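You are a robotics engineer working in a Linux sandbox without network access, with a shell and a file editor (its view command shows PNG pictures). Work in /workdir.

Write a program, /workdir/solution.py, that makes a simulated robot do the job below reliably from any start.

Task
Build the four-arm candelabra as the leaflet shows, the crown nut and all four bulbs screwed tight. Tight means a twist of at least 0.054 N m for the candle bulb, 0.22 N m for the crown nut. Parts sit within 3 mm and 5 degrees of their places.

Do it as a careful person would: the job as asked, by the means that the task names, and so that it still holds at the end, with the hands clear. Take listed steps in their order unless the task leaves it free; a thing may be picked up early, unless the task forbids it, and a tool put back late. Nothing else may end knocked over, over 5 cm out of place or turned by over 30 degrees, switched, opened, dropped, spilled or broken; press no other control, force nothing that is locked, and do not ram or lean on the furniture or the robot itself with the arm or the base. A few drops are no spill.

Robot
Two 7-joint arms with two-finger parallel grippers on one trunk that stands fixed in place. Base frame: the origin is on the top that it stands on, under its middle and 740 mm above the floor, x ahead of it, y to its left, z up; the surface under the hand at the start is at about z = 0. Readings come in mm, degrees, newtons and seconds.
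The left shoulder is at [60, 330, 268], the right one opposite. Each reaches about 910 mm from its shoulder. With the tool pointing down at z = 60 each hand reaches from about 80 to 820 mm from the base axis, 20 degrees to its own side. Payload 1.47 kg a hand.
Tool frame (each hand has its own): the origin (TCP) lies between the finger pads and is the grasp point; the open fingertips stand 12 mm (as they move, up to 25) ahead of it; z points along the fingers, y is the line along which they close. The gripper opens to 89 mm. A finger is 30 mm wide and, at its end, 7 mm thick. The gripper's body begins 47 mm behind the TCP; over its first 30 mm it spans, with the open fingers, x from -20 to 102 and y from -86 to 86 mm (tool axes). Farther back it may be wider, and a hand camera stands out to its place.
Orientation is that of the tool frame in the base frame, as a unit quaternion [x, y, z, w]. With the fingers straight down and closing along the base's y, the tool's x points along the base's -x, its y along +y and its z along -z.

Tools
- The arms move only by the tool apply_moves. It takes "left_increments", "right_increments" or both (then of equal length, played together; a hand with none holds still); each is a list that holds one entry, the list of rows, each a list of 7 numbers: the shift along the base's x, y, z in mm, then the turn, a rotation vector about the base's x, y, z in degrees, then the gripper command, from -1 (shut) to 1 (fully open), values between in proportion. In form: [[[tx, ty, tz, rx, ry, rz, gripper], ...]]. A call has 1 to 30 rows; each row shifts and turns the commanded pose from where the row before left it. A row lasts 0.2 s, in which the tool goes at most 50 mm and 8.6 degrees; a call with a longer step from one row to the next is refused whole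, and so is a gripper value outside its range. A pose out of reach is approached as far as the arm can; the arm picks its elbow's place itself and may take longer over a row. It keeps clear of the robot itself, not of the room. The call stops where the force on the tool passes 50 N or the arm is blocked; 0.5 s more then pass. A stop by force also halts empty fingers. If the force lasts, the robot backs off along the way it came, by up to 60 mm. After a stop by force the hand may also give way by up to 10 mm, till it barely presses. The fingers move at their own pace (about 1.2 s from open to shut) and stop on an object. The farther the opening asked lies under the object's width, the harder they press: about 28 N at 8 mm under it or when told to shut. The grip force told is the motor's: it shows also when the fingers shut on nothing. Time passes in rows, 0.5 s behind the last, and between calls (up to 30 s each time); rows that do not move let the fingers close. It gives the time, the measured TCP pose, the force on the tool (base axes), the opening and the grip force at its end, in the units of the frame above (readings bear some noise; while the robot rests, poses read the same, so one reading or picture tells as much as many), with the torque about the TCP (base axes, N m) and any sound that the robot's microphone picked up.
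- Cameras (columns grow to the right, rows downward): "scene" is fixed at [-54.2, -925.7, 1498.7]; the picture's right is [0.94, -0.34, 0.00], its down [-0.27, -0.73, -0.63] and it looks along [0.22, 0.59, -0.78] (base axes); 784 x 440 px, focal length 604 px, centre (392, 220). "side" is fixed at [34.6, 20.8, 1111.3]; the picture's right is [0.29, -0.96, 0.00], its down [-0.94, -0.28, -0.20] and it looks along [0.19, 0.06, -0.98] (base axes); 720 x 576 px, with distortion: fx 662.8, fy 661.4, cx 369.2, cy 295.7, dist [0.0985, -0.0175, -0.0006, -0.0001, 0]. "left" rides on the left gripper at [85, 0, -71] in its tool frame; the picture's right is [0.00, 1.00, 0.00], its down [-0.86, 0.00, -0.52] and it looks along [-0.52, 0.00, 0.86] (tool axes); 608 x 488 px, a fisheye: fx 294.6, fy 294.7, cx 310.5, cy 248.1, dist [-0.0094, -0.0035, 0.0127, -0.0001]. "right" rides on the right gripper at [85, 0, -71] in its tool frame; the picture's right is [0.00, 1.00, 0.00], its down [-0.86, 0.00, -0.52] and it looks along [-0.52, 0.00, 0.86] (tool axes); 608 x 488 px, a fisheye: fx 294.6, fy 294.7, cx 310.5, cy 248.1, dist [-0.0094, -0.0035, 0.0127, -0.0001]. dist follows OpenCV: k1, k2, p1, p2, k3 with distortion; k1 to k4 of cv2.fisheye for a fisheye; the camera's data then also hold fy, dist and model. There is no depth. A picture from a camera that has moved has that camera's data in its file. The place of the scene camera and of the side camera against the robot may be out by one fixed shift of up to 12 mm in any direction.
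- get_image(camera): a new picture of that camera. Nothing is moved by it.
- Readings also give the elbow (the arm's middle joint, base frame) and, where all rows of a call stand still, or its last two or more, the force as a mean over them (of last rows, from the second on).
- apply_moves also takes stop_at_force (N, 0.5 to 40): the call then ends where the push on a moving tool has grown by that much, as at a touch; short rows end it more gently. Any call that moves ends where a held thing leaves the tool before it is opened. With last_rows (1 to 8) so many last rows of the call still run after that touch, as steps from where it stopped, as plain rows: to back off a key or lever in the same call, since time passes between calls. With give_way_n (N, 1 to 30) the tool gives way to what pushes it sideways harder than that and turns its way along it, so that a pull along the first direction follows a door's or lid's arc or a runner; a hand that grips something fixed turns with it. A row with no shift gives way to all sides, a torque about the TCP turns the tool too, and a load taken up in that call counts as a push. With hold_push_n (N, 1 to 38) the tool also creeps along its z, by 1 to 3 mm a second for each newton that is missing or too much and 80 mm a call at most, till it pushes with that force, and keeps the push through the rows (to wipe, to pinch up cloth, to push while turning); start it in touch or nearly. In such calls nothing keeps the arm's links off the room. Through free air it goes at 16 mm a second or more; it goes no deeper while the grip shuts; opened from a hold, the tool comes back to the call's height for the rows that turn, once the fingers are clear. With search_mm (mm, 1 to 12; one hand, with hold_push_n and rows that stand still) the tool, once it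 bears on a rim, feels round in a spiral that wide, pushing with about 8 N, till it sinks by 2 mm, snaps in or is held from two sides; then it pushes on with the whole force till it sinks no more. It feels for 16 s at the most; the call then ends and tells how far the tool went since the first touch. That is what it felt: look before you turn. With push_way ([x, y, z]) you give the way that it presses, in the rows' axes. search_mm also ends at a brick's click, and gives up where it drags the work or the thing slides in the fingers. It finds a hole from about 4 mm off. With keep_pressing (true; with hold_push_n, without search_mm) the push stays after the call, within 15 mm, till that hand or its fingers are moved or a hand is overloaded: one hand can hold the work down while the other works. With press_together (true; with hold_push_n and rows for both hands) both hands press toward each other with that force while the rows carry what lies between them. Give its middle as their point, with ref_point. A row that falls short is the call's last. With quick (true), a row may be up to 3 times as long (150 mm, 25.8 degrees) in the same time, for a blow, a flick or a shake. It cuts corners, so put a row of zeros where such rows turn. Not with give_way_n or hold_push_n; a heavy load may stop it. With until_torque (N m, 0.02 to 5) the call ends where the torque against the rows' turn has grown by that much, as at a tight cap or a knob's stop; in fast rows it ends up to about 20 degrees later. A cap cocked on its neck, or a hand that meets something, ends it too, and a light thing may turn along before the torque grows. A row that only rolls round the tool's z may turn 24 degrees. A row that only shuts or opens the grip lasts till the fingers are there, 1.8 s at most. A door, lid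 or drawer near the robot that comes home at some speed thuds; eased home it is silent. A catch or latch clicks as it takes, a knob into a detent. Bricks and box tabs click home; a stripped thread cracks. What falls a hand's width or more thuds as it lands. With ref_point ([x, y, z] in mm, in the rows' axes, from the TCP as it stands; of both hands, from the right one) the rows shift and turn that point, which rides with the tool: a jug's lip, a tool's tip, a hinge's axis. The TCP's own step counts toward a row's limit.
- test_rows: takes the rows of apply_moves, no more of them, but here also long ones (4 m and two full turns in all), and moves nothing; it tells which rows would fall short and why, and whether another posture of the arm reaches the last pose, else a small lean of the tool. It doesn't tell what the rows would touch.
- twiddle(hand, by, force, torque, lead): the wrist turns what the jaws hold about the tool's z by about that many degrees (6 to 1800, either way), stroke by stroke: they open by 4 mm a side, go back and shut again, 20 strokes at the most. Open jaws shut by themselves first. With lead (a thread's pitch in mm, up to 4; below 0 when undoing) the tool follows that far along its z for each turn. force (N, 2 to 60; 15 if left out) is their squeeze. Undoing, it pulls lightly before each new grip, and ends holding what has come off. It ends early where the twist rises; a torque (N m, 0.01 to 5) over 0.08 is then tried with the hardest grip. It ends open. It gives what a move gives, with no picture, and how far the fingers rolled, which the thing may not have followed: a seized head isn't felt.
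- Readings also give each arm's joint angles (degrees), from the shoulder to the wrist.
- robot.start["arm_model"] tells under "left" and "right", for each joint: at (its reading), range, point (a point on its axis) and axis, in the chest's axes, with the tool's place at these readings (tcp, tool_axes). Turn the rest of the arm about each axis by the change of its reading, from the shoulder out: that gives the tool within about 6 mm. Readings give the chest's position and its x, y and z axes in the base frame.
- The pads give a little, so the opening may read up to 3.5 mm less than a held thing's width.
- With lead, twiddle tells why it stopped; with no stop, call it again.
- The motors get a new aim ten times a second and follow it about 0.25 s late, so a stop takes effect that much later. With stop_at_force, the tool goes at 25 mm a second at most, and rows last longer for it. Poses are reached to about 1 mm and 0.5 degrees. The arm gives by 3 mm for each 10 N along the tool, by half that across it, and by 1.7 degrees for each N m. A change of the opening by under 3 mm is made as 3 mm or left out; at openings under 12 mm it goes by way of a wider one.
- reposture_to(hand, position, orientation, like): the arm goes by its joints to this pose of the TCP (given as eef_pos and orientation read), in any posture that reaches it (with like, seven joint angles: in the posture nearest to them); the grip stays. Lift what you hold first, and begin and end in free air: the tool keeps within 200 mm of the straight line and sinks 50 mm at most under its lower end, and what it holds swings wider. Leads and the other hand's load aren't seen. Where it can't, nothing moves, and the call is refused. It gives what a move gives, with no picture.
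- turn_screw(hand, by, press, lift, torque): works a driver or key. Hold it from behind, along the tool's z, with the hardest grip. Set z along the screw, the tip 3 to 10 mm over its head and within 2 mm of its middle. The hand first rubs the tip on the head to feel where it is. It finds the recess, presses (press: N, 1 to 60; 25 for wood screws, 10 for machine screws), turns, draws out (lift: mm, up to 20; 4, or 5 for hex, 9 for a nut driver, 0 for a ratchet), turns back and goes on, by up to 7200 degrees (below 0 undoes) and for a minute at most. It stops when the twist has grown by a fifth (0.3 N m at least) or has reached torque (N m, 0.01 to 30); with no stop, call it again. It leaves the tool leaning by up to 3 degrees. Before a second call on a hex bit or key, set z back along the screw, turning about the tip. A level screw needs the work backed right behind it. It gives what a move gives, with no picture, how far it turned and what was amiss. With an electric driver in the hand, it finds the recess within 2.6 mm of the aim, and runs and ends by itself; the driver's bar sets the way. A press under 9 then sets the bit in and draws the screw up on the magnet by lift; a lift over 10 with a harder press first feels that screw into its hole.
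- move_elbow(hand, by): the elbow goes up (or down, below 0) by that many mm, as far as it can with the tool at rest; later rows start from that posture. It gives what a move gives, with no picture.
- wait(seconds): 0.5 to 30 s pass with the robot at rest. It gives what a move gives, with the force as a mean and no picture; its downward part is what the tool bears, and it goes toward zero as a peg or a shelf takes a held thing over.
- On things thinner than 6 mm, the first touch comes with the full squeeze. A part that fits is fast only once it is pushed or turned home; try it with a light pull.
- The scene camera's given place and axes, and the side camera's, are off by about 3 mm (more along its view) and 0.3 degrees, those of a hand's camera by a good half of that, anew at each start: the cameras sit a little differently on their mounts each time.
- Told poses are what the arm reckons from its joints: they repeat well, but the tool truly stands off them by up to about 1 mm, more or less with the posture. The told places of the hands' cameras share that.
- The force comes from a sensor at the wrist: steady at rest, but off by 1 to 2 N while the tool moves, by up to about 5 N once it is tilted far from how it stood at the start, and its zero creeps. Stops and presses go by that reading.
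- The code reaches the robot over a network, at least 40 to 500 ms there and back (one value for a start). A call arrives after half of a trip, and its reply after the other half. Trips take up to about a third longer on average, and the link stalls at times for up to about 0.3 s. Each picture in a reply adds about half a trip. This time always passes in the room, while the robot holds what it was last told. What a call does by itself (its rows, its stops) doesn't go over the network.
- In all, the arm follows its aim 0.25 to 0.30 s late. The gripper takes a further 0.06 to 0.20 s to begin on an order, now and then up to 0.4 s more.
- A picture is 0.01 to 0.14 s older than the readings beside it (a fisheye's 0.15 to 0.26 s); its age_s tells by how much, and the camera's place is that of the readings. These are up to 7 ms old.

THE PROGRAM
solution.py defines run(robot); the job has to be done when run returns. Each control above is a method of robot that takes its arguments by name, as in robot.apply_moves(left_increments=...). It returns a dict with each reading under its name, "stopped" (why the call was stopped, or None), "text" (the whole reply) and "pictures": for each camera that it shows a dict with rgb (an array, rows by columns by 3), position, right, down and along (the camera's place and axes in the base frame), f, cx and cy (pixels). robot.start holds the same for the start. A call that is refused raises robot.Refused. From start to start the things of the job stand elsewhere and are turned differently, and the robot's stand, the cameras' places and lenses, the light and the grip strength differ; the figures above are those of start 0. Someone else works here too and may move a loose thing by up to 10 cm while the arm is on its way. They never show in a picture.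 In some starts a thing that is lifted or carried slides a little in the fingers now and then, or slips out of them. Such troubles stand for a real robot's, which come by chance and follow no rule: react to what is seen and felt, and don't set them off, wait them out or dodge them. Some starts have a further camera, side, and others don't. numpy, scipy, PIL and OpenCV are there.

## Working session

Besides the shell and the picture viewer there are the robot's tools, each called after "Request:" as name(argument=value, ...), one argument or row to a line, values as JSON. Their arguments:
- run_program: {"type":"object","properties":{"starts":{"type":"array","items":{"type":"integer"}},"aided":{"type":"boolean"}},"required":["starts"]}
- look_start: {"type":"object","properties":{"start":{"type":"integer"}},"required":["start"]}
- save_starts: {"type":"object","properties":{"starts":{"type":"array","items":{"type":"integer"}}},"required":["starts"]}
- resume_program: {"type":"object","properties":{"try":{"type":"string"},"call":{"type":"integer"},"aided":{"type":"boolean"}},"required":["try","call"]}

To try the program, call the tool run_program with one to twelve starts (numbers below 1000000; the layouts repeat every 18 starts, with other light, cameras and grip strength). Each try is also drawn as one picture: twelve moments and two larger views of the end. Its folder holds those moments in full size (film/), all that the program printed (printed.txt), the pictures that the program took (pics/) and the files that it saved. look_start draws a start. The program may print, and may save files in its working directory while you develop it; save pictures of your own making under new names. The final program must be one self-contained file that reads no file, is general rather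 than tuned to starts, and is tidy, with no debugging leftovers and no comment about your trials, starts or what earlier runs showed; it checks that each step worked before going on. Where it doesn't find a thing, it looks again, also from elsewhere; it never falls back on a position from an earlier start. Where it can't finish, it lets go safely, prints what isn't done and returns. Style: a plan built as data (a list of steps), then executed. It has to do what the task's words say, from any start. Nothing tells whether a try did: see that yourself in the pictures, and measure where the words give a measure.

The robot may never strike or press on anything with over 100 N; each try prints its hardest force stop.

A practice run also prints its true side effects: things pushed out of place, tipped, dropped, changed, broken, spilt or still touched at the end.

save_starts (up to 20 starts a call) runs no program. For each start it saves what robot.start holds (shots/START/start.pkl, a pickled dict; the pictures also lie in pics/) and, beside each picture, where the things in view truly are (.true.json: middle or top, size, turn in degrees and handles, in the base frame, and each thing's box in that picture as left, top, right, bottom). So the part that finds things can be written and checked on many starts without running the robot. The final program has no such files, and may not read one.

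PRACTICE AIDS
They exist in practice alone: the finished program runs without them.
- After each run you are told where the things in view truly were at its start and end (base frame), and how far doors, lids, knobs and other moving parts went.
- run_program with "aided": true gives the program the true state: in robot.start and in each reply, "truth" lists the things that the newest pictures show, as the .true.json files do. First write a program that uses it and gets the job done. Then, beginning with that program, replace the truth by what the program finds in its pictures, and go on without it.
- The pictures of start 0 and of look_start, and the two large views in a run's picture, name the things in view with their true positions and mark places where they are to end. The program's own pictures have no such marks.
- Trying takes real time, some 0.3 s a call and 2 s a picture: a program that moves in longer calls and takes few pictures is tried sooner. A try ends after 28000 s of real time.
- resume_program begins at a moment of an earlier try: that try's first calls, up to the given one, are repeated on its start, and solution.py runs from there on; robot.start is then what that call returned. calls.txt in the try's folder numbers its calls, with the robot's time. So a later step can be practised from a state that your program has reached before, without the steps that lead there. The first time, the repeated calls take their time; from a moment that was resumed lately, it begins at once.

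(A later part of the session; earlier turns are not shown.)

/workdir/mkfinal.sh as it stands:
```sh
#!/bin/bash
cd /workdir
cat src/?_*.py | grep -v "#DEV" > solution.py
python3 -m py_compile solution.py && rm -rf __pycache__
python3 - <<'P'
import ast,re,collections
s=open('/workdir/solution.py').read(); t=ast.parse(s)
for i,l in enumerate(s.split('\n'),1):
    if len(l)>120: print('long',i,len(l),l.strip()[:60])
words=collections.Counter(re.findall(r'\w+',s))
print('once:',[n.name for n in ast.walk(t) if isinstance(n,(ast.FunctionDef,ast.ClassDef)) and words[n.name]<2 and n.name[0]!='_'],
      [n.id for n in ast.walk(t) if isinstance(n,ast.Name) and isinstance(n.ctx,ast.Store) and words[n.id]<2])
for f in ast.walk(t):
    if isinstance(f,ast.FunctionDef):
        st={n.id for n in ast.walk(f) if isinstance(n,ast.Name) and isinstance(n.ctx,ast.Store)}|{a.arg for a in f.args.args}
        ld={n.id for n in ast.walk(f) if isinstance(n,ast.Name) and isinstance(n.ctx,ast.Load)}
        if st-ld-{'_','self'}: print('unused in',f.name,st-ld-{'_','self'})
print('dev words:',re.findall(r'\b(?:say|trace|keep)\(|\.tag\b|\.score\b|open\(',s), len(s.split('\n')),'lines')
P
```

Request:
run_program(
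  starts=[9019,12602,12607,12614,12601,12603,12604,12606,12609,12613,12616],
)

```text
start 9019: the program ran to its end; ended at 1806 s after 947 calls; force stops 0; side effects: none; picture: runs/040_start9019/film.png
truly, at the start (base frame, mm): candelabra stand middle [334.0, -14.0, 55.0], turned -31.0 degrees; candelabra arm middle [417.0, 390.0, 54.0], turned 163.0 degrees; enamel drip cup middle [150.0, 274.0, 7.0], turned -103.0 degrees; candle sleeve middle [281.0, -159.0, 19.0], turned -70.0 degrees; candelabra arm middle [399.0, 333.0, 54.0], turned 163.0 degrees; enamel drip cup middle [248.0, 369.0, 7.0], turned -80.0 degrees; candle sleeve middle [200.0, -222.0, 19.0], turned -103.0 degrees; candelabra arm middle [382.0, 275.0, 54.0], turned 163.0 degrees; enamel drip cup middle [164.0, 140.0, 7.0], turned -113.0 degrees; candle sleeve middle [242.0, -283.0, 19.0], turned -82.0 degrees; candelabra arm middle [365.0, 218.0, 54.0], turned 163.0 degrees; enamel drip cup middle [239.0, 184.0, 7.0], turned -84.0 degrees; candle sleeve middle [344.0, -341.0, 19.0], turned -72.0 degrees; candle bulb middle [441.0, -206.0, 51.0], turned 80.0 degrees; candle bulb middle [431.0, -265.0, 51.0], turned 80.0 degrees; candle bulb middle [420.0, -325.0, 51.0], turned 80.0 degrees
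truly, at the end (base frame, mm): candelabra stand middle [333.0, -14.0, 55.0], turned -31.0 degrees; candelabra arm middle [369.0, 45.0, 104.0], turned 59.0 degrees; enamel drip cup middle [277.0, -108.0, 111.0], turned -104.0 degrees; candle sleeve middle [428.0, -69.0, 127.0], turned -41.0 degrees; candelabra arm middle [298.0, -73.0, 104.0], turned -121.0 degrees; enamel drip cup middle [240.0, 42.0, 111.0], turned -141.0 degrees; candle sleeve middle [390.0, 80.0, 127.0], turned -89.0 degrees; candelabra arm middle [393.0, -49.0, 104.0], turned -31.0 degrees; enamel drip cup middle [390.0, 79.0, 111.0], turned -158.0 degrees; candle sleeve middle [240.0, 42.0, 127.0], turned -99.0 degrees; candelabra arm middle [275.0, 21.0, 104.0], turned 149.0 degrees; enamel drip cup middle [428.0, -69.0, 111.0], turned -174.0 degrees; candle sleeve middle [278.0, -108.0, 127.0], turned -30.0 degrees; candle bulb middle [278.0, -108.0, 172.0], turned 18.0 degrees; candle bulb middle [427.0, -70.0, 172.0], turned 138.0 degrees; candle bulb middle [390.0, 80.0, 173.0], turned -11.0 degrees
set in arm 2: the arm has moved between the fingers
The candelabra is built.

start 12602: the program ran to its end; ended at 1867 s after 849 calls; force stops 0; side effects: none; picture: runs/040_start12602/film.png
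truly, at the start (base frame, mm): candelabra stand middle [313.0, 23.0, 55.0], turned -74.0 degrees; candelabra arm middle [405.0, 363.0, 54.0], turned -178.0 degrees; enamel drip cup middle [164.0, 290.0, 7.0], turned -73.0 degrees; candle sleeve middle [360.0, -142.0, 19.0], turned -84.0 degrees; candelabra arm middle [408.0, 303.0, 54.0], turned -178.0 degrees; enamel drip cup middle [127.0, 205.0, 7.0], turned -118.0 degrees; candle sleeve middle [322.0, -261.0, 19.0], turned -73.0 degrees; candelabra arm middle [410.0, 243.0, 54.0], turned -178.0 degrees; enamel drip cup middle [281.0, 252.0, 7.0], turned -81.0 degrees; candle sleeve middle [343.0, -189.0, 19.0], turned -98.0 degrees; candelabra arm middle [413.0, 183.0, 54.0], turned -178.0 degrees; enamel drip cup middle [234.0, 182.0, 7.0], turned -86.0 degrees; candle sleeve middle [304.0, -410.0, 19.0], turned -94.0 degrees; candle bulb middle [467.0, -127.0, 51.0], turned 86.0 degrees; candle bulb middle [462.0, -187.0, 51.0], turned 86.0 degrees; candle bulb middle [458.0, -247.0, 51.0], turned 86.0 degrees
truly, at the end (base frame, mm): candelabra stand middle [313.0, 23.0, 55.0], turned -74.0 degrees; candelabra arm middle [294.0, 89.0, 104.0], turned 106.0 degrees; enamel drip cup middle [344.0, -81.0, 111.0], turned -143.0 degrees; candle sleeve middle [417.0, 53.0, 127.0], turned 22.0 degrees; candelabra arm middle [332.0, -43.0, 104.0], turned -74.0 degrees; enamel drip cup middle [208.0, -7.0, 111.0], turned 6.0 degrees; candle sleeve middle [344.0, -81.0, 127.0], turned 33.0 degrees; candelabra arm middle [379.0, 42.0, 104.0], turned 16.0 degrees; enamel drip cup middle [282.0, 128.0, 111.0], turned -169.0 degrees; candle sleeve middle [282.0, 127.0, 127.0], turned 39.0 degrees; candelabra arm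 middle [247.0, 4.0, 104.0], turned -164.0 degrees; enamel drip cup middle [418.0, 53.0, 111.0], turned -43.0 degrees; candle sleeve middle [208.0, -7.0, 127.0], turned 133.0 degrees; candle bulb middle [418.0, 53.0, 172.0], turned 12.0 degrees; candle bulb middle [282.0, 128.0, 173.0], turned 26.0 degrees; candle bulb middle [343.0, -82.0, 172.0], turned 13.0 degrees
The candelabra is built.

start 12607: the program ran to its end; ended at 1911 s after 1014 calls; force stops 0; side effects: none; picture: runs/040_start12607/film.png
truly, at the start (base frame, mm): candelabra stand middle [325.0, 3.0, 55.0], turned -52.0 degrees; candelabra arm middle [394.0, 360.0, 54.0], turned 178.0 degrees; enamel drip cup middle [368.0, 451.0, 7.0], turned -122.0 degrees; candle sleeve middle [453.0, -134.0, 19.0], turned -101.0 degrees; candelabra arm middle [392.0, 300.0, 54.0], turned 178.0 degrees; enamel drip cup middle [254.0, 374.0, 7.0], turned -82.0 degrees; candle sleeve middle [324.0, -170.0, 19.0], turned -79.0 degrees; candelabra arm middle [390.0, 240.0, 54.0], turned 178.0 degrees; enamel drip cup middle [151.0, 195.0, 7.0], turned -107.0 degrees; candle sleeve middle [211.0, -283.0, 19.0], turned -75.0 degrees; candelabra arm middle [387.0, 180.0, 54.0], turned 178.0 degrees; enamel drip cup middle [162.0, 87.0, 7.0], turned -68.0 degrees; candle sleeve middle [346.0, -313.0, 19.0], turned -65.0 degrees; candle bulb middle [417.0, -207.0, 51.0], turned 103.0 degrees; candle bulb middle [431.0, -265.0, 51.0], turned 103.0 degrees; candle bulb middle [445.0, -324.0, 51.0], turned 103.0 degrees
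truly, at the end (base frame, mm): candelabra stand middle [325.0, 3.0, 55.0], turned -52.0 degrees; candelabra arm middle [367.0, -51.0, 104.0], turned -52.0 degrees; enamel drip cup middle [257.0, 88.0, 111.0], turned -53.0 degrees; candle sleeve middle [257.0, 88.0, 127.0], turned -92.0 degrees; candelabra arm middle [282.0, 57.0, 104.0], turned 128.0 degrees; enamel drip cup middle [238.0, -64.0, 111.0], turned 75.0 degrees; candle sleeve middle [410.0, 71.0, 127.0], turned -166.0 degrees; candelabra arm middle [271.0, -39.0, 104.0], turned -142.0 degrees; enamel drip cup middle [392.0, -83.0, 111.0], turned 156.0 degrees; candle sleeve middle [239.0, -64.0, 127.0], turned -142.0 degrees; candelabra arm middle [378.0, 46.0, 104.0], turned 38.0 degrees; enamel drip cup middle [410.0, 71.0, 111.0], turned -163.0 degrees; candle sleeve middle [392.0, -82.0, 127.0], turned 94.0 degrees; candle bulb middle [392.0, -83.0, 172.0], turned 21.0 degrees; candle bulb middle [239.0, -64.0, 173.0], turned 36.0 degrees; candle bulb middle [257.0, 89.0, 172.0], turned 7.0 degrees
set on drip cup 3: the drip cup slipped out of the fingers
The candelabra is built.

start 12614: the program ran to its end; ended at 1679 s after 875 calls; force stops 0; side effects: none; picture: runs/040_start12614/film.png
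truly, at the start (base frame, mm): candelabra stand middle [379.0, 181.0, 55.0], turned -115.0 degrees; candelabra arm middle [712.0, 446.0, 54.0], turned 132.0 degrees; enamel drip cup middle [502.0, 594.0, 7.0], turned -170.0 degrees; candle sleeve middle [242.0, 96.0, 19.0], turned -169.0 degrees; candelabra arm middle [667.0, 406.0, 54.0], turned 132.0 degrees; enamel drip cup middle [440.0, 478.0, 7.0], turned -139.0 degrees; candle sleeve middle [187.0, 11.0, 19.0], turned -135.0 degrees; candelabra arm middle [623.0, 366.0, 54.0], turned 132.0 degrees; enamel drip cup middle [376.0, 439.0, 7.0], turned -150.0 degrees; candle sleeve middle [103.0, 53.0, 19.0], turned -127.0 degrees; candelabra arm middle [578.0, 326.0, 54.0], turned 132.0 degrees; enamel drip cup middle [428.0, 336.0, 7.0], turned -153.0 degrees; candle sleeve middle [78.0, -83.0, 19.0], turned -125.0 degrees; candle bulb middle [311.0, 8.0, 51.0], turned 61.0 degrees; candle bulb middle [282.0, -44.0, 51.0], turned 61.0 degrees; candle bulb middle [253.0, -97.0, 51.0], turned 61.0 degrees
truly, at the end (base frame, mm): candelabra stand middle [378.0, 182.0, 55.0], turned -116.0 degrees; candelabra arm middle [439.0, 153.0, 104.0], turned -26.0 degrees; enamel drip cup middle [279.0, 229.0, 111.0], turned 30.0 degrees; candle sleeve middle [425.0, 280.0, 127.0], turned -29.0 degrees; candelabra arm middle [348.0, 120.0, 104.0], turned -115.0 degrees; enamel drip cup middle [331.0, 84.0, 111.0], turned 124.0 degrees; candle sleeve middle [476.0, 135.0, 127.0], turned -146.0 degrees; candelabra arm middle [407.0, 244.0, 104.0], turned 64.0 degrees; enamel drip cup middle [425.0, 280.0, 111.0], turned -146.0 degrees; candle sleeve middle [331.0, 83.0, 127.0], turned -122.0 degrees; candelabra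 arm middle [316.0, 212.0, 104.0], turned 154.0 degrees; enamel drip cup middle [477.0, 135.0, 111.0], turned 47.0 degrees; candle sleeve middle [279.0, 229.0, 127.0], turned 134.0 degrees; candle bulb middle [476.0, 135.0, 172.0], turned -85.0 degrees; candle bulb middle [279.0, 230.0, 173.0], turned -55.0 degrees; candle bulb middle [331.0, 84.0, 172.0], turned -159.0 degrees
set on drip cup 3: the fingers did not close on the part
The candelabra is built.

start 12601: the program ran to its end; ended at 2621 s after 1558 calls; force stops 0; side effects: none; picture: runs/040_start12601/film.png
truly, at the start (base frame, mm): candelabra stand middle [334.0, -14.0, 55.0], turned -31.0 degrees; candelabra arm middle [417.0, 390.0, 54.0], turned 163.0 degrees; enamel drip cup middle [150.0, 274.0, 7.0], turned -103.0 degrees; candle sleeve middle [281.0, -159.0, 19.0], turned -70.0 degrees; candelabra arm middle [400.0, 332.0, 54.0], turned 163.0 degrees; enamel drip cup middle [248.0, 369.0, 7.0], turned -80.0 degrees; candle sleeve middle [200.0, -222.0, 19.0], turned -103.0 degrees; candelabra arm middle [382.0, 275.0, 54.0], turned 163.0 degrees; enamel drip cup middle [164.0, 139.0, 7.0], turned -113.0 degrees; candle sleeve middle [242.0, -283.0, 19.0], turned -82.0 degrees; candelabra arm middle [365.0, 217.0, 54.0], turned 163.0 degrees; enamel drip cup middle [239.0, 184.0, 7.0], turned -84.0 degrees; candle sleeve middle [344.0, -341.0, 19.0], turned -72.0 degrees; candle bulb middle [441.0, -207.0, 51.0], turned 80.0 degrees; candle bulb middle [430.0, -266.0, 51.0], turned 80.0 degrees; candle bulb middle [420.0, -325.0, 51.0], turned 80.0 degrees
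truly, at the end (base frame, mm): candelabra stand middle [421.0, -18.0, 55.0], turned -20.0 degrees; candelabra arm middle [485.0, -41.0, 104.0], turned -20.0 degrees; enamel drip cup middle [384.0, -121.0, 111.0], turned -33.0 degrees; candle sleeve middle [318.0, 18.0, 127.0], turned 164.0 degrees; candelabra arm middle [443.0, 46.0, 104.0], turned 71.0 degrees; enamel drip cup middle [456.0, 84.0, 111.0], turned -33.0 degrees; candle sleeve middle [384.0, -121.0, 127.0], turned 102.0 degrees; candelabra arm middle [398.0, -83.0, 104.0], turned -110.0 degrees; enamel drip cup middle [523.0, -56.0, 111.0], turned -164.0 degrees; candle sleeve middle [523.0, -56.0, 127.0], turned 3.0 degrees; candelabra arm middle [356.0, 5.0, 104.0], turned 161.0 degrees; enamel drip cup middle [318.0, 17.0, 111.0], turned -155.0 degrees; candle sleeve middle [457.0, 84.0, 127.0], turned -106.0 degrees; candle bulb middle [384.0, -121.0, 172.0], turned -30.0 degrees; candle bulb middle [318.0, 18.0, 173.0], turned 16.0 degrees; candle bulb middle [456.0, 85.0, 172.0], turned 21.0 degrees
set in arm 2: the arm has moved between the fingers
FORCED SLIDE set in arm 3 [333.7 -13.7  -0.5]
  now [362.5 -73.9  -0.5] -34.34917664117582
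set on the crown nut: the crown nut slipped out of the fingers
FORCED SLIDE set on drip cup 3 [362.  -73.4  -0.5]
slide failed the left hand was held up
  now [418.8 -77.7  -0.5] -30.32731747115191
set on sleeve 3: the sleeve is not where it was
FORCED SLIDE set in bulb 3 [418.6 -78.5  -0.5]
slide failed the left hand was held up
  now [420.2 -18.5   0. ] -19.862429428824612
The candelabra is built.

start 12603: the program ran to its end; ended at 1665 s after 866 calls; force stops 0; side effects: none; picture: runs/040_start12603/film.png
truly, at the start (base frame, mm): candelabra stand middle [297.0, 37.0, 55.0], turned -38.0 degrees; candelabra arm middle [358.0, 375.0, 54.0], turned -179.0 degrees; enamel drip cup middle [112.0, 423.0, 7.0], turned -65.0 degrees; candle sleeve middle [261.0, -159.0, 19.0], turned -68.0 degrees; candelabra arm middle [359.0, 316.0, 54.0], turned -179.0 degrees; enamel drip cup middle [209.0, 393.0, 7.0], turned -119.0 degrees; candle sleeve middle [235.0, -245.0, 19.0], turned -112.0 degrees; candelabra arm middle [361.0, 256.0, 54.0], turned -179.0 degrees; enamel drip cup middle [98.0, 177.0, 7.0], turned -94.0 degrees; candle sleeve middle [171.0, -285.0, 19.0], turned -92.0 degrees; candelabra arm middle [362.0, 196.0, 54.0], turned -179.0 degrees; enamel drip cup middle [239.0, 196.0, 7.0], turned -71.0 degrees; candle sleeve middle [255.0, -362.0, 19.0], turned -72.0 degrees; candle bulb middle [415.0, -141.0, 51.0], turned 67.0 degrees; candle bulb middle [392.0, -196.0, 51.0], turned 67.0 degrees; candle bulb middle [369.0, -251.0, 51.0], turned 67.0 degrees
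truly, at the end (base frame, mm): candelabra stand middle [297.0, 37.0, 55.0], turned -38.0 degrees; candelabra arm middle [351.0, -5.0, 104.0], turned -38.0 degrees; enamel drip cup middle [230.0, -49.0, 111.0], turned -58.0 degrees; candle sleeve middle [231.0, -49.0, 127.0], turned -135.0 degrees; candelabra arm middle [243.0, 80.0, 104.0], turned 142.0 degrees; enamel drip cup middle [211.0, 104.0, 111.0], turned 39.0 degrees; candle sleeve middle [365.0, 123.0, 127.0], turned -84.0 degrees; candelabra arm middle [340.0, 91.0, 104.0], turned 52.0 degrees; enamel drip cup middle [383.0, -30.0, 111.0], turned 65.0 degrees; candle sleeve middle [211.0, 104.0, 127.0], turned -81.0 degrees; candelabra arm middle [255.0, -17.0, 104.0], turned -128.0 degrees; enamel drip cup middle [365.0, 123.0, 111.0], turned 9.0 degrees; candle sleeve middle [383.0, -30.0, 127.0], turned -168.0 degrees; candle bulb middle [365.0, 123.0, 173.0], turned -2.0 degrees; candle bulb middle [383.0, -30.0, 172.0], turned -30.0 degrees; candle bulb middle [211.0, 105.0, 173.0], turned -75.0 degrees
The candelabra is built.

start 12604: the program ran to its end; ended at 1902 s after 999 calls; force stops 0; side effects: none; picture: runs/040_start12604/film.png
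truly, at the start (base frame, mm): candelabra stand middle [259.0, 11.0, 55.0], turned -21.0 degrees; candelabra arm middle [355.0, 396.0, 54.0], turned 172.0 degrees; enamel drip cup middle [115.0, 485.0, 7.0], turned -118.0 degrees; candle sleeve middle [220.0, -131.0, 19.0], turned -121.0 degrees; candelabra arm middle [347.0, 337.0, 54.0], turned 172.0 degrees; enamel drip cup middle [161.0, 361.0, 7.0], turned -85.0 degrees; candle sleeve middle [269.0, -150.0, 19.0], turned -90.0 degrees; candelabra arm middle [339.0, 278.0, 54.0], turned 172.0 degrees; enamel drip cup middle [130.0, 221.0, 7.0], turned -92.0 degrees; candle sleeve middle [151.0, -231.0, 19.0], turned -58.0 degrees; candelabra arm middle [330.0, 218.0, 54.0], turned 172.0 degrees; enamel drip cup middle [210.0, 199.0, 7.0], turned -83.0 degrees; candle sleeve middle [319.0, -300.0, 19.0], turned -115.0 degrees; candle bulb middle [410.0, -124.0, 51.0], turned 93.0 degrees; candle bulb middle [414.0, -184.0, 51.0], turned 93.0 degrees; candle bulb middle [418.0, -244.0, 51.0], turned 93.0 degrees
truly, at the end (base frame, mm): candelabra stand middle [259.0, 11.0, 55.0], turned -21.0 degrees; candelabra arm middle [323.0, -13.0, 104.0], turned -21.0 degrees; enamel drip cup middle [297.0, 114.0, 111.0], turned 71.0 degrees; candle sleeve middle [361.0, -27.0, 127.0], turned -20.0 degrees; candelabra arm middle [283.0, 75.0, 104.0], turned 69.0 degrees; enamel drip cup middle [220.0, -91.0, 111.0], turned -136.0 degrees; candle sleeve middle [157.0, 48.0, 127.0], turned 10.0 degrees; candelabra arm middle [195.0, 35.0, 104.0], turned 160.0 degrees; enamel drip cup middle [157.0, 48.0, 111.0], turned -67.0 degrees; candle sleeve middle [297.0, 114.0, 127.0], turned -123.0 degrees; candelabra arm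 middle [235.0, -53.0, 104.0], turned -111.0 degrees; enamel drip cup middle [361.0, -27.0, 111.0], turned -103.0 degrees; candle sleeve middle [220.0, -91.0, 127.0], turned -31.0 degrees; candle bulb middle [220.0, -91.0, 173.0], turned -1.0 degrees; candle bulb middle [361.0, -27.0, 172.0], turned -16.0 degrees; candle bulb middle [157.0, 49.0, 172.0], turned -167.0 degrees
set on drip cup 3: the fingers did not close on the part
The candelabra is built.

start 12606: the program ran to its end; ended at 2136 s after 1241 calls; force stops 0; side effects: none; picture: runs/040_start12606/film.png
truly, at the start (base frame, mm): candelabra stand middle [357.0, 87.0, 55.0], turned -67.0 degrees; candelabra arm middle [404.0, 420.0, 54.0], turned 169.0 degrees; enamel drip cup middle [146.0, 408.0, 7.0], turned -108.0 degrees; candle sleeve middle [376.0, -59.0, 19.0], turned -77.0 degrees; candelabra arm middle [393.0, 362.0, 54.0], turned 169.0 degrees; enamel drip cup middle [251.0, 457.0, 7.0], turned -111.0 degrees; candle sleeve middle [307.0, -84.0, 19.0], turned -119.0 degrees; candelabra arm middle [381.0, 303.0, 54.0], turned 169.0 degrees; enamel drip cup middle [242.0, 377.0, 7.0], turned -91.0 degrees; candle sleeve middle [394.0, -125.0, 19.0], turned -105.0 degrees; candelabra arm middle [370.0, 244.0, 54.0], turned 169.0 degrees; enamel drip cup middle [239.0, 233.0, 7.0], turned -110.0 degrees; candle sleeve middle [364.0, -278.0, 19.0], turned -102.0 degrees; candle bulb middle [459.0, -141.0, 51.0], turned 94.0 degrees; candle bulb middle [463.0, -200.0, 51.0], turned 94.0 degrees; candle bulb middle [467.0, -260.0, 51.0], turned 94.0 degrees
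truly, at the end (base frame, mm): candelabra stand middle [248.0, 81.0, 55.0], turned -83.0 degrees; candelabra arm middle [180.0, 73.0, 104.0], turned -173.0 degrees; enamel drip cup middle [235.0, 190.0, 111.0], turned -88.0 degrees; candle sleeve middle [263.0, -27.0, 127.0], turned -144.0 degrees; candelabra arm middle [257.0, 13.0, 104.0], turned -82.0 degrees; enamel drip cup middle [140.0, 67.0, 111.0], turned -149.0 degrees; candle sleeve middle [235.0, 189.0, 127.0], turned -83.0 degrees; candelabra arm middle [316.0, 90.0, 104.0], turned 7.0 degrees; enamel drip cup middle [262.0, -27.0, 111.0], turned 171.0 degrees; candle sleeve middle [140.0, 67.0, 127.0], turned 142.0 degrees; candelabra arm middle [239.0, 150.0, 104.0], turned 97.0 degrees; enamel drip cup middle [356.0, 95.0, 111.0], turned 18.0 degrees; candle sleeve middle [356.0, 95.0, 127.0], turned 99.0 degrees; candle bulb middle [140.0, 68.0, 172.0], turned -96.0 degrees; candle bulb middle [262.0, -27.0, 172.0], turned 27.0 degrees; candle bulb middle [235.0, 190.0, 172.0], turned -110.0 degrees
FORCED SLIDE set in arm 3 [357.6  86.6  -0.8]
  now [301.6  54.3  -0.8] 23.178374598998914
FORCED SLIDE set on drip cup 3 [301.2  54.2  -0.8]
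  now [247.5  23.3   0. ] -173.86032710225786
FORCED SLIDE set in bulb 3 [247.8  23.    0. ]
slide failed the right hand was held up
  now [248.4  80.4   0. ] -173.23518958561007
The candelabra is built.

start 12609: the program ran to its end; ended at 2266 s after 1205 calls; force stops 0; side effects: none; picture: runs/040_start12609/film.png
truly, at the start (base frame, mm): candelabra stand middle [322.0, 23.0, 55.0], turned -49.0 degrees; candelabra arm middle [339.0, 391.0, 54.0], turned -173.0 degrees; enamel drip cup middle [76.0, 451.0, 7.0], turned -113.0 degrees; candle sleeve middle [268.0, -126.0, 19.0], turned -73.0 degrees; candelabra arm middle [346.0, 332.0, 54.0], turned -173.0 degrees; enamel drip cup middle [222.0, 419.0, 7.0], turned -74.0 degrees; candle sleeve middle [214.0, -168.0, 19.0], turned -96.0 degrees; candelabra arm middle [353.0, 272.0, 54.0], turned -173.0 degrees; enamel drip cup middle [96.0, 227.0, 7.0], turned -120.0 degrees; candle sleeve middle [253.0, -288.0, 19.0], turned -84.0 degrees; candelabra arm middle [360.0, 213.0, 54.0], turned -173.0 degrees; enamel drip cup middle [184.0, 210.0, 7.0], turned -99.0 degrees; candle sleeve middle [240.0, -366.0, 19.0], turned -95.0 degrees; candle bulb middle [354.0, -146.0, 51.0], turned 92.0 degrees; candle bulb middle [356.0, -206.0, 51.0], turned 92.0 degrees; candle bulb middle [359.0, -266.0, 51.0], turned 92.0 degrees
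truly, at the end (base frame, mm): candelabra stand middle [357.0, 31.0, 55.0], turned -49.0 degrees; candelabra arm middle [403.0, -20.0, 104.0], turned -48.0 degrees; enamel drip cup middle [276.0, -42.0, 111.0], turned 99.0 degrees; candle sleeve middle [276.0, -42.0, 127.0], turned -151.0 degrees; candelabra arm middle [311.0, 82.0, 104.0], turned 132.0 degrees; enamel drip cup middle [439.0, 104.0, 111.0], turned 148.0 degrees; candle sleeve middle [284.0, 111.0, 127.0], turned -175.0 degrees; candelabra arm middle [409.0, 77.0, 104.0], turned 41.0 degrees; enamel drip cup middle [430.0, -50.0, 111.0], turned 161.0 degrees; candle sleeve middle [430.0, -50.0, 127.0], turned 153.0 degrees; candelabra arm middle [306.0, -14.0, 104.0], turned -139.0 degrees; enamel drip cup middle [284.0, 111.0, 111.0], turned -101.0 degrees; candle sleeve middle [439.0, 104.0, 127.0], turned 68.0 degrees; candle bulb middle [284.0, 112.0, 172.0], turned -47.0 degrees; candle bulb middle [276.0, -41.0, 172.0], turned 14.0 degrees; candle bulb middle [439.0, 103.0, 173.0], turned -136.0 degrees
FORCED SLIDE set in arm 3 [321.   23.5  -1.2]
slide failed the left hand was held up
  now [350.4 -33.   -1.2] 38.878451235866116
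FORCED SLIDE set on drip cup 3 [350.7 -33.1  -1.2]
  now [358.5 -32.6   0. ] 44.22801459731302
FORCED SLIDE set in bulb 3 [358.4 -32.8   0. ]
  now [356.5  31.1   0. ] 41.76307922620748
The candelabra is built.

start 12613: the program ran to its end; ended at 1803 s after 894 calls; force stops 0; side effects: none; picture: runs/040_start12613/film.png
truly, at the start (base frame, mm): candelabra stand middle [255.0, 23.0, 55.0], turned -34.0 degrees; candelabra arm middle [326.0, 395.0, 54.0], turned -179.0 degrees; enamel drip cup middle [199.0, 462.0, 7.0], turned -94.0 degrees; candle sleeve middle [179.0, -146.0, 19.0], turned -63.0 degrees; candelabra arm middle [327.0, 335.0, 54.0], turned -179.0 degrees; enamel drip cup middle [175.0, 383.0, 7.0], turned -121.0 degrees; candle sleeve middle [265.0, -173.0, 19.0], turned -80.0 degrees; candelabra arm middle [328.0, 275.0, 54.0], turned -179.0 degrees; enamel drip cup middle [113.0, 209.0, 7.0], turned -78.0 degrees; candle sleeve middle [291.0, -275.0, 19.0], turned -110.0 degrees; candelabra arm middle [328.0, 215.0, 54.0], turned -179.0 degrees; enamel drip cup middle [188.0, 193.0, 7.0], turned -82.0 degrees; candle sleeve middle [192.0, -340.0, 19.0], turned -86.0 degrees; candle bulb middle [387.0, -151.0, 51.0], turned 95.0 degrees; candle bulb middle [393.0, -211.0, 51.0], turned 95.0 degrees; candle bulb middle [398.0, -271.0, 51.0], turned 95.0 degrees
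truly, at the end (base frame, mm): candelabra stand middle [255.0, 23.0, 55.0], turned -34.0 degrees; candelabra arm middle [312.0, -16.0, 104.0], turned -34.0 degrees; enamel drip cup middle [165.0, 84.0, 111.0], turned 52.0 degrees; candle sleeve middle [345.0, -39.0, 127.0], turned -66.0 degrees; candelabra arm middle [199.0, 61.0, 104.0], turned 146.0 degrees; enamel drip cup middle [194.0, -68.0, 111.0], turned -170.0 degrees; candle sleeve middle [195.0, -68.0, 127.0], turned 36.0 degrees; candelabra arm middle [294.0, 80.0, 104.0], turned 56.0 degrees; enamel drip cup middle [316.0, 113.0, 111.0], turned -142.0 degrees; candle sleeve middle [316.0, 113.0, 127.0], turned 8.0 degrees; candelabra arm middle [217.0, -34.0, 104.0], turned -124.0 degrees; enamel drip cup middle [345.0, -39.0, 111.0], turned -56.0 degrees; candle sleeve middle [165.0, 84.0, 127.0], turned -61.0 degrees; candle bulb middle [317.0, 113.0, 172.0], turned -14.0 degrees; candle bulb middle [165.0, 84.0, 172.0], turned -104.0 degrees; candle bulb middle [194.0, -68.0, 172.0], turned 32.0 degrees
The candelabra is built.

start 12616: the program ran to its end; ended at 2786 s after 1324 calls; force stops 0; side effects: none; picture: runs/040_start12616/film.png
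truly, at the start (base frame, mm): candelabra stand middle [290.0, 8.0, 55.0], turned -23.0 degrees; candelabra arm middle [323.0, 453.0, 54.0], turned -170.0 degrees; enamel drip cup middle [116.0, 450.0, 7.0], turned -70.0 degrees; candle sleeve middle [225.0, -174.0, 19.0], turned -85.0 degrees; candelabra arm middle [333.0, 394.0, 54.0], turned -170.0 degrees; enamel drip cup middle [200.0, 380.0, 7.0], turned -89.0 degrees; candle sleeve middle [274.0, -143.0, 19.0], turned -61.0 degrees; candelabra arm middle [343.0, 334.0, 54.0], turned -170.0 degrees; enamel drip cup middle [119.0, 179.0, 7.0], turned -70.0 degrees; candle sleeve middle [225.0, -279.0, 19.0], turned -72.0 degrees; candelabra arm middle [354.0, 275.0, 54.0], turned -170.0 degrees; enamel drip cup middle [197.0, 260.0, 7.0], turned -100.0 degrees; candle sleeve middle [223.0, -230.0, 19.0], turned -87.0 degrees; candle bulb middle [370.0, -185.0, 51.0], turned 85.0 degrees; candle bulb middle [364.0, -245.0, 51.0], turned 85.0 degrees; candle bulb middle [359.0, -305.0, 51.0], turned 85.0 degrees
truly, at the end (base frame, mm): candelabra stand middle [356.0, -7.0, 55.0], turned -24.0 degrees; candelabra arm middle [418.0, -35.0, 104.0], turned -24.0 degrees; enamel drip cup middle [311.0, -107.0, 111.0], turned -47.0 degrees; candle sleeve middle [256.0, 37.0, 127.0], turned 87.0 degrees; candelabra arm middle [384.0, 56.0, 104.0], turned 66.0 degrees; enamel drip cup middle [256.0, 37.0, 111.0], turned -97.0 degrees; candle sleeve middle [456.0, -52.0, 127.0], turned -70.0 degrees; candelabra arm middle [328.0, -69.0, 104.0], turned -114.0 degrees; enamel drip cup middle [455.0, -52.0, 111.0], turned 175.0 degrees; candle sleeve middle [312.0, -107.0, 127.0], turned 174.0 degrees; candelabra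 arm middle [293.0, 21.0, 104.0], turned 156.0 degrees; enamel drip cup middle [401.0, 92.0, 111.0], turned 131.0 degrees; candle sleeve middle [401.0, 93.0, 127.0], turned 54.0 degrees; candle bulb middle [312.0, -106.0, 172.0], turned -59.0 degrees; candle bulb middle [401.0, 93.0, 172.0], turned 17.0 degrees; candle bulb middle [256.0, 38.0, 172.0], turned 61.0 degrees
FORCED SLIDE set in arm 3 [290.3   7.4  -0.7]
slide failed the left hand was held up
  now [323.4 -48.7  -0.7] -22.861484430231314
set in arm 4: the arm has moved between the fingers
FORCED SLIDE set on drip cup 3 [323.4 -49.4  -0.7]
  now [359.5 -69.   -0.7] -23.274372071025578
FORCED SLIDE set in bulb 3 [358.9 -69.   -0.7]
  now [356.4  -6.9  -0.7] -24.047270014045903
The candelabra is built.
```

```bash
cd /workdir; ./mkfinal.sh; for r in 12601 12609 12616; do echo == $r; grep -n "^SLIDE" -A26 runs/040_start$r/log.txt | grep -v "repos\|# pic" | cut -c1-250 | awk '/SLIDE/{n=0; print; next} /TRACK/{n=1} n&&n<9{print; n++}'; done
```

```text
once: ['run'] []
dev words: [] 1789 lines
== 12601
315:SLIDE right [ 333.7  -13.7   78.5 -160.9    0.     0. ] [ 368.7  -74.3   78.5 -160.9    0.     0. ]
333-   TRACK 0.75 [ 0.4 -0.7  0. ] 0.25
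334-   . 441.1 r apply [ 333.9  -13.9   78.5 -160.9   -0.    -0. ] F [-0.1 -0.5  0.3] Mz -0.01 w 88.1 j [ 45   5   4 139  -1  36  30] {'stop_at_force': 6} 
335-   . 443.1 r apply [ 333.9  -14.1   78.5 -160.9    0.1   -0. ] F [-0.4 -1.1  0.4] Mz 0.08 w 67.7 j [ 45   5   4 139  -1  36  30]  
336-   . 447.8 r apply [ 365.5  -73.    74.7 -160.7    0.1   -0.2] F [-2.5  5.  -0.4] Mz -0.27 w 68.0 j [ 40   2   0 143   0  35  21]  
337-   . 449.5 r apply [ 365.6  -73.1   74.8 -160.7    0.1   -0.2] F [-0.1 -0.7  0.3] Mz -0.01 w 87.5 j [ 40   2   0 143   0  35  21]  
338-   . 451.0 r apply [ 368.4  -74.8  138.6 -160.8    0.     0. ] F [-0.2 -0.7  0.2] Mz -0.02 w 87.5 j [ 39  -6   1 139   0  46  20]  
339-   . 451.9 r apply [ 368.4  -74.8  138.2 -160.8   -0.    -0.1] F [-0.1 -0.6  0.1] Mz -0.01 w 87.5 j [ 39  -6   1 139   0  46  20]  
340-   . 453.8 r apply [ 369.   -74.4  330.2 -160.8    0.     0. ] F [ 0.  -0.7 -0.2] Mz -0.01 w 87.5 j [ 38 -15   2 116   0  79  20]  
767:SLIDE left [362.  -73.4 127.5  66.8   0.    0. ] [432.  -73.4 127.5  66.8   0.    0. ]
773-   TRACK 0.67 [0.8 0.3 0. ] -0.08
774-   . 1234.2 l apply [362.1 -73.3 127.2  66.7   0.1   0.2] F [ 0.9 -1.  -0.6] Mz 0.0 w 47.5 j [ 48  13   5 118  -1  49 -59] {'stop_at_force': 6} 
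775-   . 1235.7 l apply [362.7 -73.4 127.8  66.7  -0.1   0.2] F [ 2.8 -2.6 -0.2] Mz 0.01 w 28.4 j [ 48  13   5 118  -1  49 -59]  
776-   . 1240.4 l apply [420.5 -76.8 128.3  66.    0.9   0.1] F [-18.9   1.5   6.7] Mz -0.04 w 28.1 j [ 48  21   0 107   0  53 -66]  
777-   . 1242.1 l apply [420.7 -77.  128.   65.9   0.7  -0. ] F [ 0.6 -1.2 -0.1] Mz 0.0 w 48.5 j [ 48  21   0 107   0  53 -66]  
778-   . 1243.6 l apply [433.  -73.8 188.   66.9  -0.3  -0.1] F [ 0.7 -1.5 -0.4] Mz 0.0 w 48.5 j [ 47  17   0 102   0  61 -66]  
779-   . 1245.1 l apply [433.1 -73.9 188.1  66.9  -0.3   0. ] F [ 0.5 -1.4 -0.3] Mz 0.0 w 88.4 j [ 47  17   0 102   0  61 -66]  
780-   . 1247.0 l apply [432.5 -73.9 329.6  66.9  -0.3   0. ] F [ 0.7 -0.9 -0.3] Mz 0.0 w 88.4 j [ 46  14   2  82  -1  83 -65]  
1329:SLIDE left [418.6 -78.5 127.5 161.3   0.    0. ] [418.6  -8.5 127.5 161.3   0.    0. ]
1348-   TRACK 0.82 [ 0.1 -0.2  0. ] -0.06
1349-   . 2182.2 l apply [418.1 -79.  127.9 161.2  -0.    0.1] F [ 0.5 -2.  -0.1] Mz 0.0 w 48.5 j [ 49  20   0 108   0  52  30] {'stop_at_force': 6} 
1350-   . 2183.7 l apply [418.6 -78.1 128.  161.4   0.    0. ] F [0.8 0.6 0.1] Mz 0.01 w 28.4 j [ 49  20  -1 108   0  52  30]  
1351-   . 2188.4 l apply [416.6 -16.5 130.4 160.7   0.5   0.4] F [ -0.1 -11.8  -0.4] Mz -0.04 w 26.7 j [ 46  12  -2 120   1  48  24]  
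1352-   . 2190.1 l apply [416.6 -16.6 130.4 160.7   0.5   0.4] F [ 0.9 -2.  -1. ] Mz 0.0 w 46.9 j [ 46  12  -2 120   1  48  24]  
1353-   . 2191.8 l apply [418.3  -7.5 188.1 161.2   0.    0. ] F [ 0.8 -1.3 -1. ] Mz 0.0 w 46.5 j [ 45   7  -2 116   0  58  24]  
1354-   . 2193.5 l apply [418.3  -7.8 188.  161.2   0.    0. ] F [ 0.8 -1.4 -0.8] Mz 0.0 w 88.4 j [ 45   7  -2 116   0  58  24]  
1355-   . 2195.2 l apply [418.   -7.6 328.6 161.2   0.    0. ] F [ 0.6 -1.7 -1.3] Mz 0.0 w 88.4 j [44  3 -1 97  0 80 24]  
== 12609
231:SLIDE left [321.   23.5  77.8  10.4   0.    0. ] [356.  -37.2  77.8  10.4   0.    0. ]
236-   TRACK 0.6 [ 0.6 -0.1  0. ] -0.13
237-   . 336.3 l apply [321.2  23.7  78.   10.2   0.1  -0.1] F [-0.2  0.1  0.1] Mz 0.0 w 88.0 j [  56    2   -7  142    0   36 -120] {'stop_at_force': 6} 
238-   . 338.5 l apply [321.1  23.7  77.9  10.2   0.1  -0.1] F [-0.6  0.5  0.2] Mz -0.07 w 67.5 j [  56    2   -7  142    0   35 -120]  
239-   . 343.3 l apply [353.4 -32.   71.9  10.3   0.5   0.3] F [-2.5  7.9 -0.8] Mz -0.12 w 67.5 j [  56   14   -5  128    2   39 -120]  
240-   . 345.3 l apply [353.5 -32.1  71.8  10.2   0.3   0.3] F [-0.2  0.2  0.2] Mz 0.01 w 87.0 j [  56   14   -5  128    2   38 -120]  
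241-   . 347.1 l apply [356.3 -37.4 138.   10.2   0.1   0.1] F [-0.1  0.1  0.1] Mz 0.0 w 87.0 j [  55    7   -4  124    1   49 -119]  
242-   . 348.0 l apply [356.3 -37.4 137.7  10.2   0.1   0.2] F [-0.2  0.1  0.1] Mz 0.0 w 87.0 j [  55    7   -4  124    1   49 -119]  
243-   . 350.1 l apply [355.8 -37.1 329.6  10.3   0.1   0.2] F [-0.6  0.5 -0.3] Mz 0.0 w 87.0 j [  54   -1   -2  102    0   80 -119]  
567:SLIDE right [350.7 -33.1 126.8 -14.4   0.    0. ] [395.7 -33.1 126.8 -14.4   0.    0. ]
585-   TRACK 0.8 [-0.2  0.   0. ] -0.01
586-   . 967.6 r apply [351.1 -33.2 127.2 -14.5   0.1   0. ] F [0.7 0.  1.3] Mz 0.01 w 47.7 j [  48   -2   -2  137    0   45 -120] {'stop_at_force': 6} 
587-   . 969.2 r apply [351.1 -33.3 127.2 -14.5   0.1   0. ] F [ 0.3 -0.8  1.4] Mz 0.02 w 28.5 j [  48   -2   -2  137    0   45 -120]  
588-   . 972.3 r apply [391.2 -33.  128.6 -14.5   0.1   0. ] F [0.5 0.  1.2] Mz -0.01 w 0.0 j [  45    3   -4  131    0   46 -124]  {'stopped': 'stopped in row 12 (right hand): the held thing left the tool; the commanded pose is now the measured one'
589-   . 973.7 r apply [391.3 -33.  128.5 -14.5   0.1   0. ] F [ 0.4 -0.3  1.1] Mz -0.01 w 19.8 j [  45    3   -4  131    0   46 -124]  
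590-   . 975.2 r apply [391.3 -33.1 188.7 -14.5   0.1   0. ] F [0.6 0.  1. ] Mz -0.01 w 19.8 j [  45   -2   -3  126    0   56 -124]  
591-   . 977.2 r apply [391.3 -33.1 188.3 -14.5   0.1   0. ] F [ 0.6 -0.1  1.1] Mz -0.01 w 88.3 j [  45   -2   -3  126    0   56 -124]  
592-   . 979.1 r apply [391.  -33.3 330.1 -14.5   0.1   0. ] F [0.4 0.2 1.2] Mz -0.01 w 88.3 j [  44   -7   -2  108    0   79 -124]  
1050:SLIDE right [ 358.4  -32.8  128.  -135.1    0.     0. ] [ 358.4   37.2  128.  -135.1    0.     0. ]
1056-   TRACK 0.83 [ 0.4 -0.4  0. ] 0.08
1057-   . 1817.8 r apply [ 358.7  -33.   127.5 -135.2    0.     0. ] F [1.  0.5 1.8] Mz 0.01 w 48.0 j [ 43  -1   2 136   0  45   0] {'stop_at_force': 6} 
1058-   . 1819.4 r apply [ 358.9  -33.1  127.7 -135.     0.     0.1] F [ 1.7 -0.5  1.7] Mz 0.1 w 27.2 j [ 43  -1   2 136   0  45   0]  
1059-   . 1824.2 r apply [ 358.4   31.8  127.  -135.3    0.2   -0.7] F [  0.1 -11.3   4.9] Mz 0.14 w 26.9 j [ 45   8   5 125  -1  48   7]  
1060-   . 1826.0 r apply [ 358.4   31.7  126.9 -135.3    0.2   -0.7] F [0.5 0.9 2. ] Mz 0.0 w 46.4 j [ 45   8   5 125  -1  48   7]  
1061-   . 1827.6 r apply [ 358.2   37.4  188.  -135.3    0.1   -0.1] F [0.9 1.  1.8] Mz 0.0 w 46.4 j [ 45   3   6 120   0  57   6]  
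1062-   . 1829.4 r apply [ 358.7   37.4  188.1 -135.3    0.1   -0.1] F [0.8 0.5 1.7] Mz 0.0 w 89.0 j [ 45   3   6 120   0  57   6]  
1063-   . 1831.2 r apply [ 358.1   37.1  330.1 -135.3    0.     0. ] F [0.8 0.9 1.6] Mz 0.0 w 89.0 j [ 44  -1   7 102   0  80   6]  
== 12616
236:SLIDE left [290.3   7.4  78.3  35.5   0.    0. ] [325.3 -53.2  78.3  35.5   0.    0. ]
241-   TRACK 0.63 [0.3 0.3 0. ] -0.18
242-   . 417.6 l apply [290.    7.3  78.7  35.5  -0.1  -0.1] F [-0.5 -0.3 -0.3] Mz 0.0 w 87.5 j [ 57   1  -2 144   0  35 -90] {'stop_at_force': 6} 
243-   . 420.0 l apply [289.9   7.4  78.7  35.6  -0.1  -0.1] F [ 0.5 -1.8 -0.3] Mz 0.0 w 67.5 j [ 57   1  -2 144   0  35 -90]  
244-   . 425.0 l apply [322.6 -48.1  72.   35.6   0.7  -0.2] F [-4.8  7.6  0.2] Mz 0.01 w 67.5 j [ 56  13  -1 129   0  38 -89]  
245-   . 427.1 l apply [322.8 -48.9  72.   35.6   0.5  -0.2] F [-0.3 -0.4 -0.4] Mz -0.01 w 87.5 j [ 56  13  -1 129   0  38 -89]  
246-   . 429.1 l apply [325.2 -53.8 138.4  35.6  -0.1   0.1] F [-0.2 -0.3 -0.2] Mz -0.01 w 87.5 j [ 56   6   0 126   0  49 -89]  
247-   . 430.5 l apply [325.2 -53.8 138.2  35.6   0.1   0.2] F [-0.3 -0.4 -0.1] Mz -0.01 w 87.5 j [ 56   6   0 125   0  49 -89]  
248-   . 433.0 l apply [325.3 -54.1 329.2  35.7   0.1   0.2] F [-0.2 -0.3 -0.5] Mz -0.01 w 87.5 j [ 54  -2   1 103   0  79 -89]  
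665:SLIDE right [323.4 -49.4 127.3 -73.2   0.    0. ] [362.4 -71.9 127.3 -73.2   0.    0. ]
682-   TRACK 0.79 [-0.9  0.5  0. ] -0.37
683-   . 1306.9 r apply [323.5 -49.  127.3 -72.9  -0.1  -0.1] F [ 0.8 -0.3 -0.3] Mz 0.0 w 48.5 j [ 51  -7  -4 143  -1  44 -60] {'stop_at_force': 6} 
684-   . 1308.7 r apply [323.  -49.1 127.4 -72.9  -0.2  -0.1] F [-1.3 -0.9  0. ] Mz -0.02 w 27.5 j [ 51  -7  -4 143  -1  44 -60]  
685-   . 1312.6 r apply [359.3 -69.8 127.6 -72.9  -0.1   0.2] F [-8.7  4.1  1.7] Mz 0.06 w 27.5 j [ 48  -5  -7 141   0  45 -66]  
686-   . 1314.7 r apply [359.3 -69.8 127.5 -72.9  -0.1   0.2] F [ 0.7  0.2 -0.2] Mz -0.01 w 47.2 j [ 48  -5  -7 141   0  45 -66]  
687-   . 1316.5 r apply [363.1 -71.6 188.1 -73.4   0.2  -0. ] F [ 1.2 -0.2 -0.2] Mz 0.0 w 47.2 j [ 47 -11  -6 136  -2  55 -65]  
688-   . 1318.3 r apply [363.  -71.6 187.5 -73.4   0.1   0.1] F [ 1.2 -0.4 -0.1] Mz -0.01 w 88.5 j [ 47 -11  -6 136  -2  55 -65]  
689-   . 1320.7 r apply [362.3 -71.8 329.9 -73.4   0.2   0.1] F [ 1.  -0.2 -0.4] Mz -0.01 w 88.5 j [ 46 -16  -5 117  -1  79 -65]  
1135:SLIDE left [358.9 -69.  127.3 156.9   0.    0. ] [358.9   1.  127.3 156.9   0.    0. ]
1154-   TRACK 0.78 [0.2 0.6 0. ] -0.02
1155-   . 2273.3 l apply [358.8 -69.3 127.3 156.7   0.1  -0.1] F [ 0.5 -0.4 -0.4] Mz -0.02 w 48.0 j [ 52  12   1 119   0  49  30] {'stop_at_force': 6} 
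1156-   . 2275.1 l apply [359.1 -68.8 127.5 157.2   0.   -0.1] F [ 1.2  1.5 -0.2] Mz 0.0 w 26.8 j [ 52  12   1 119   0  49  30]  
1157-   . 2280.1 l apply [356.   -6.2 128.4 156.5   0.4   0.2] F [ -1.1 -12.6  -0.6] Mz -0.04 w 26.8 j [ 49   4   0 130   0  46  25]  
1158-   . 2282.5 l apply [356.   -6.6 128.1 156.5   0.2   0.2] F [ 0.5 -0.2 -0.6] Mz -0.03 w 46.5 j [ 49   4   0 130   0  46  25]  
1159-   . 2284.3 l apply [358.7   1.3 187.6 157.    0.2   0.2] F [ 0.4 -0.2 -0.5] Mz -0.03 w 46.5 j [ 48  -2   0 127   0  55  25]  
1160-   . 2286.5 l apply [358.8   1.3 187.5 157.    0.2   0.2] F [ 0.5 -0.1 -0.5] Mz -0.03 w 88.8 j [ 48  -2   0 127   0  55  25]  
1161-   . 2288.8 l apply [358.7   2.  328.7 157.    0.   -0.1] F [ 0.6  0.1 -0.9] Mz -0.02 w 88.8 j [ 47  -7   1 108   0  79  25]  
```

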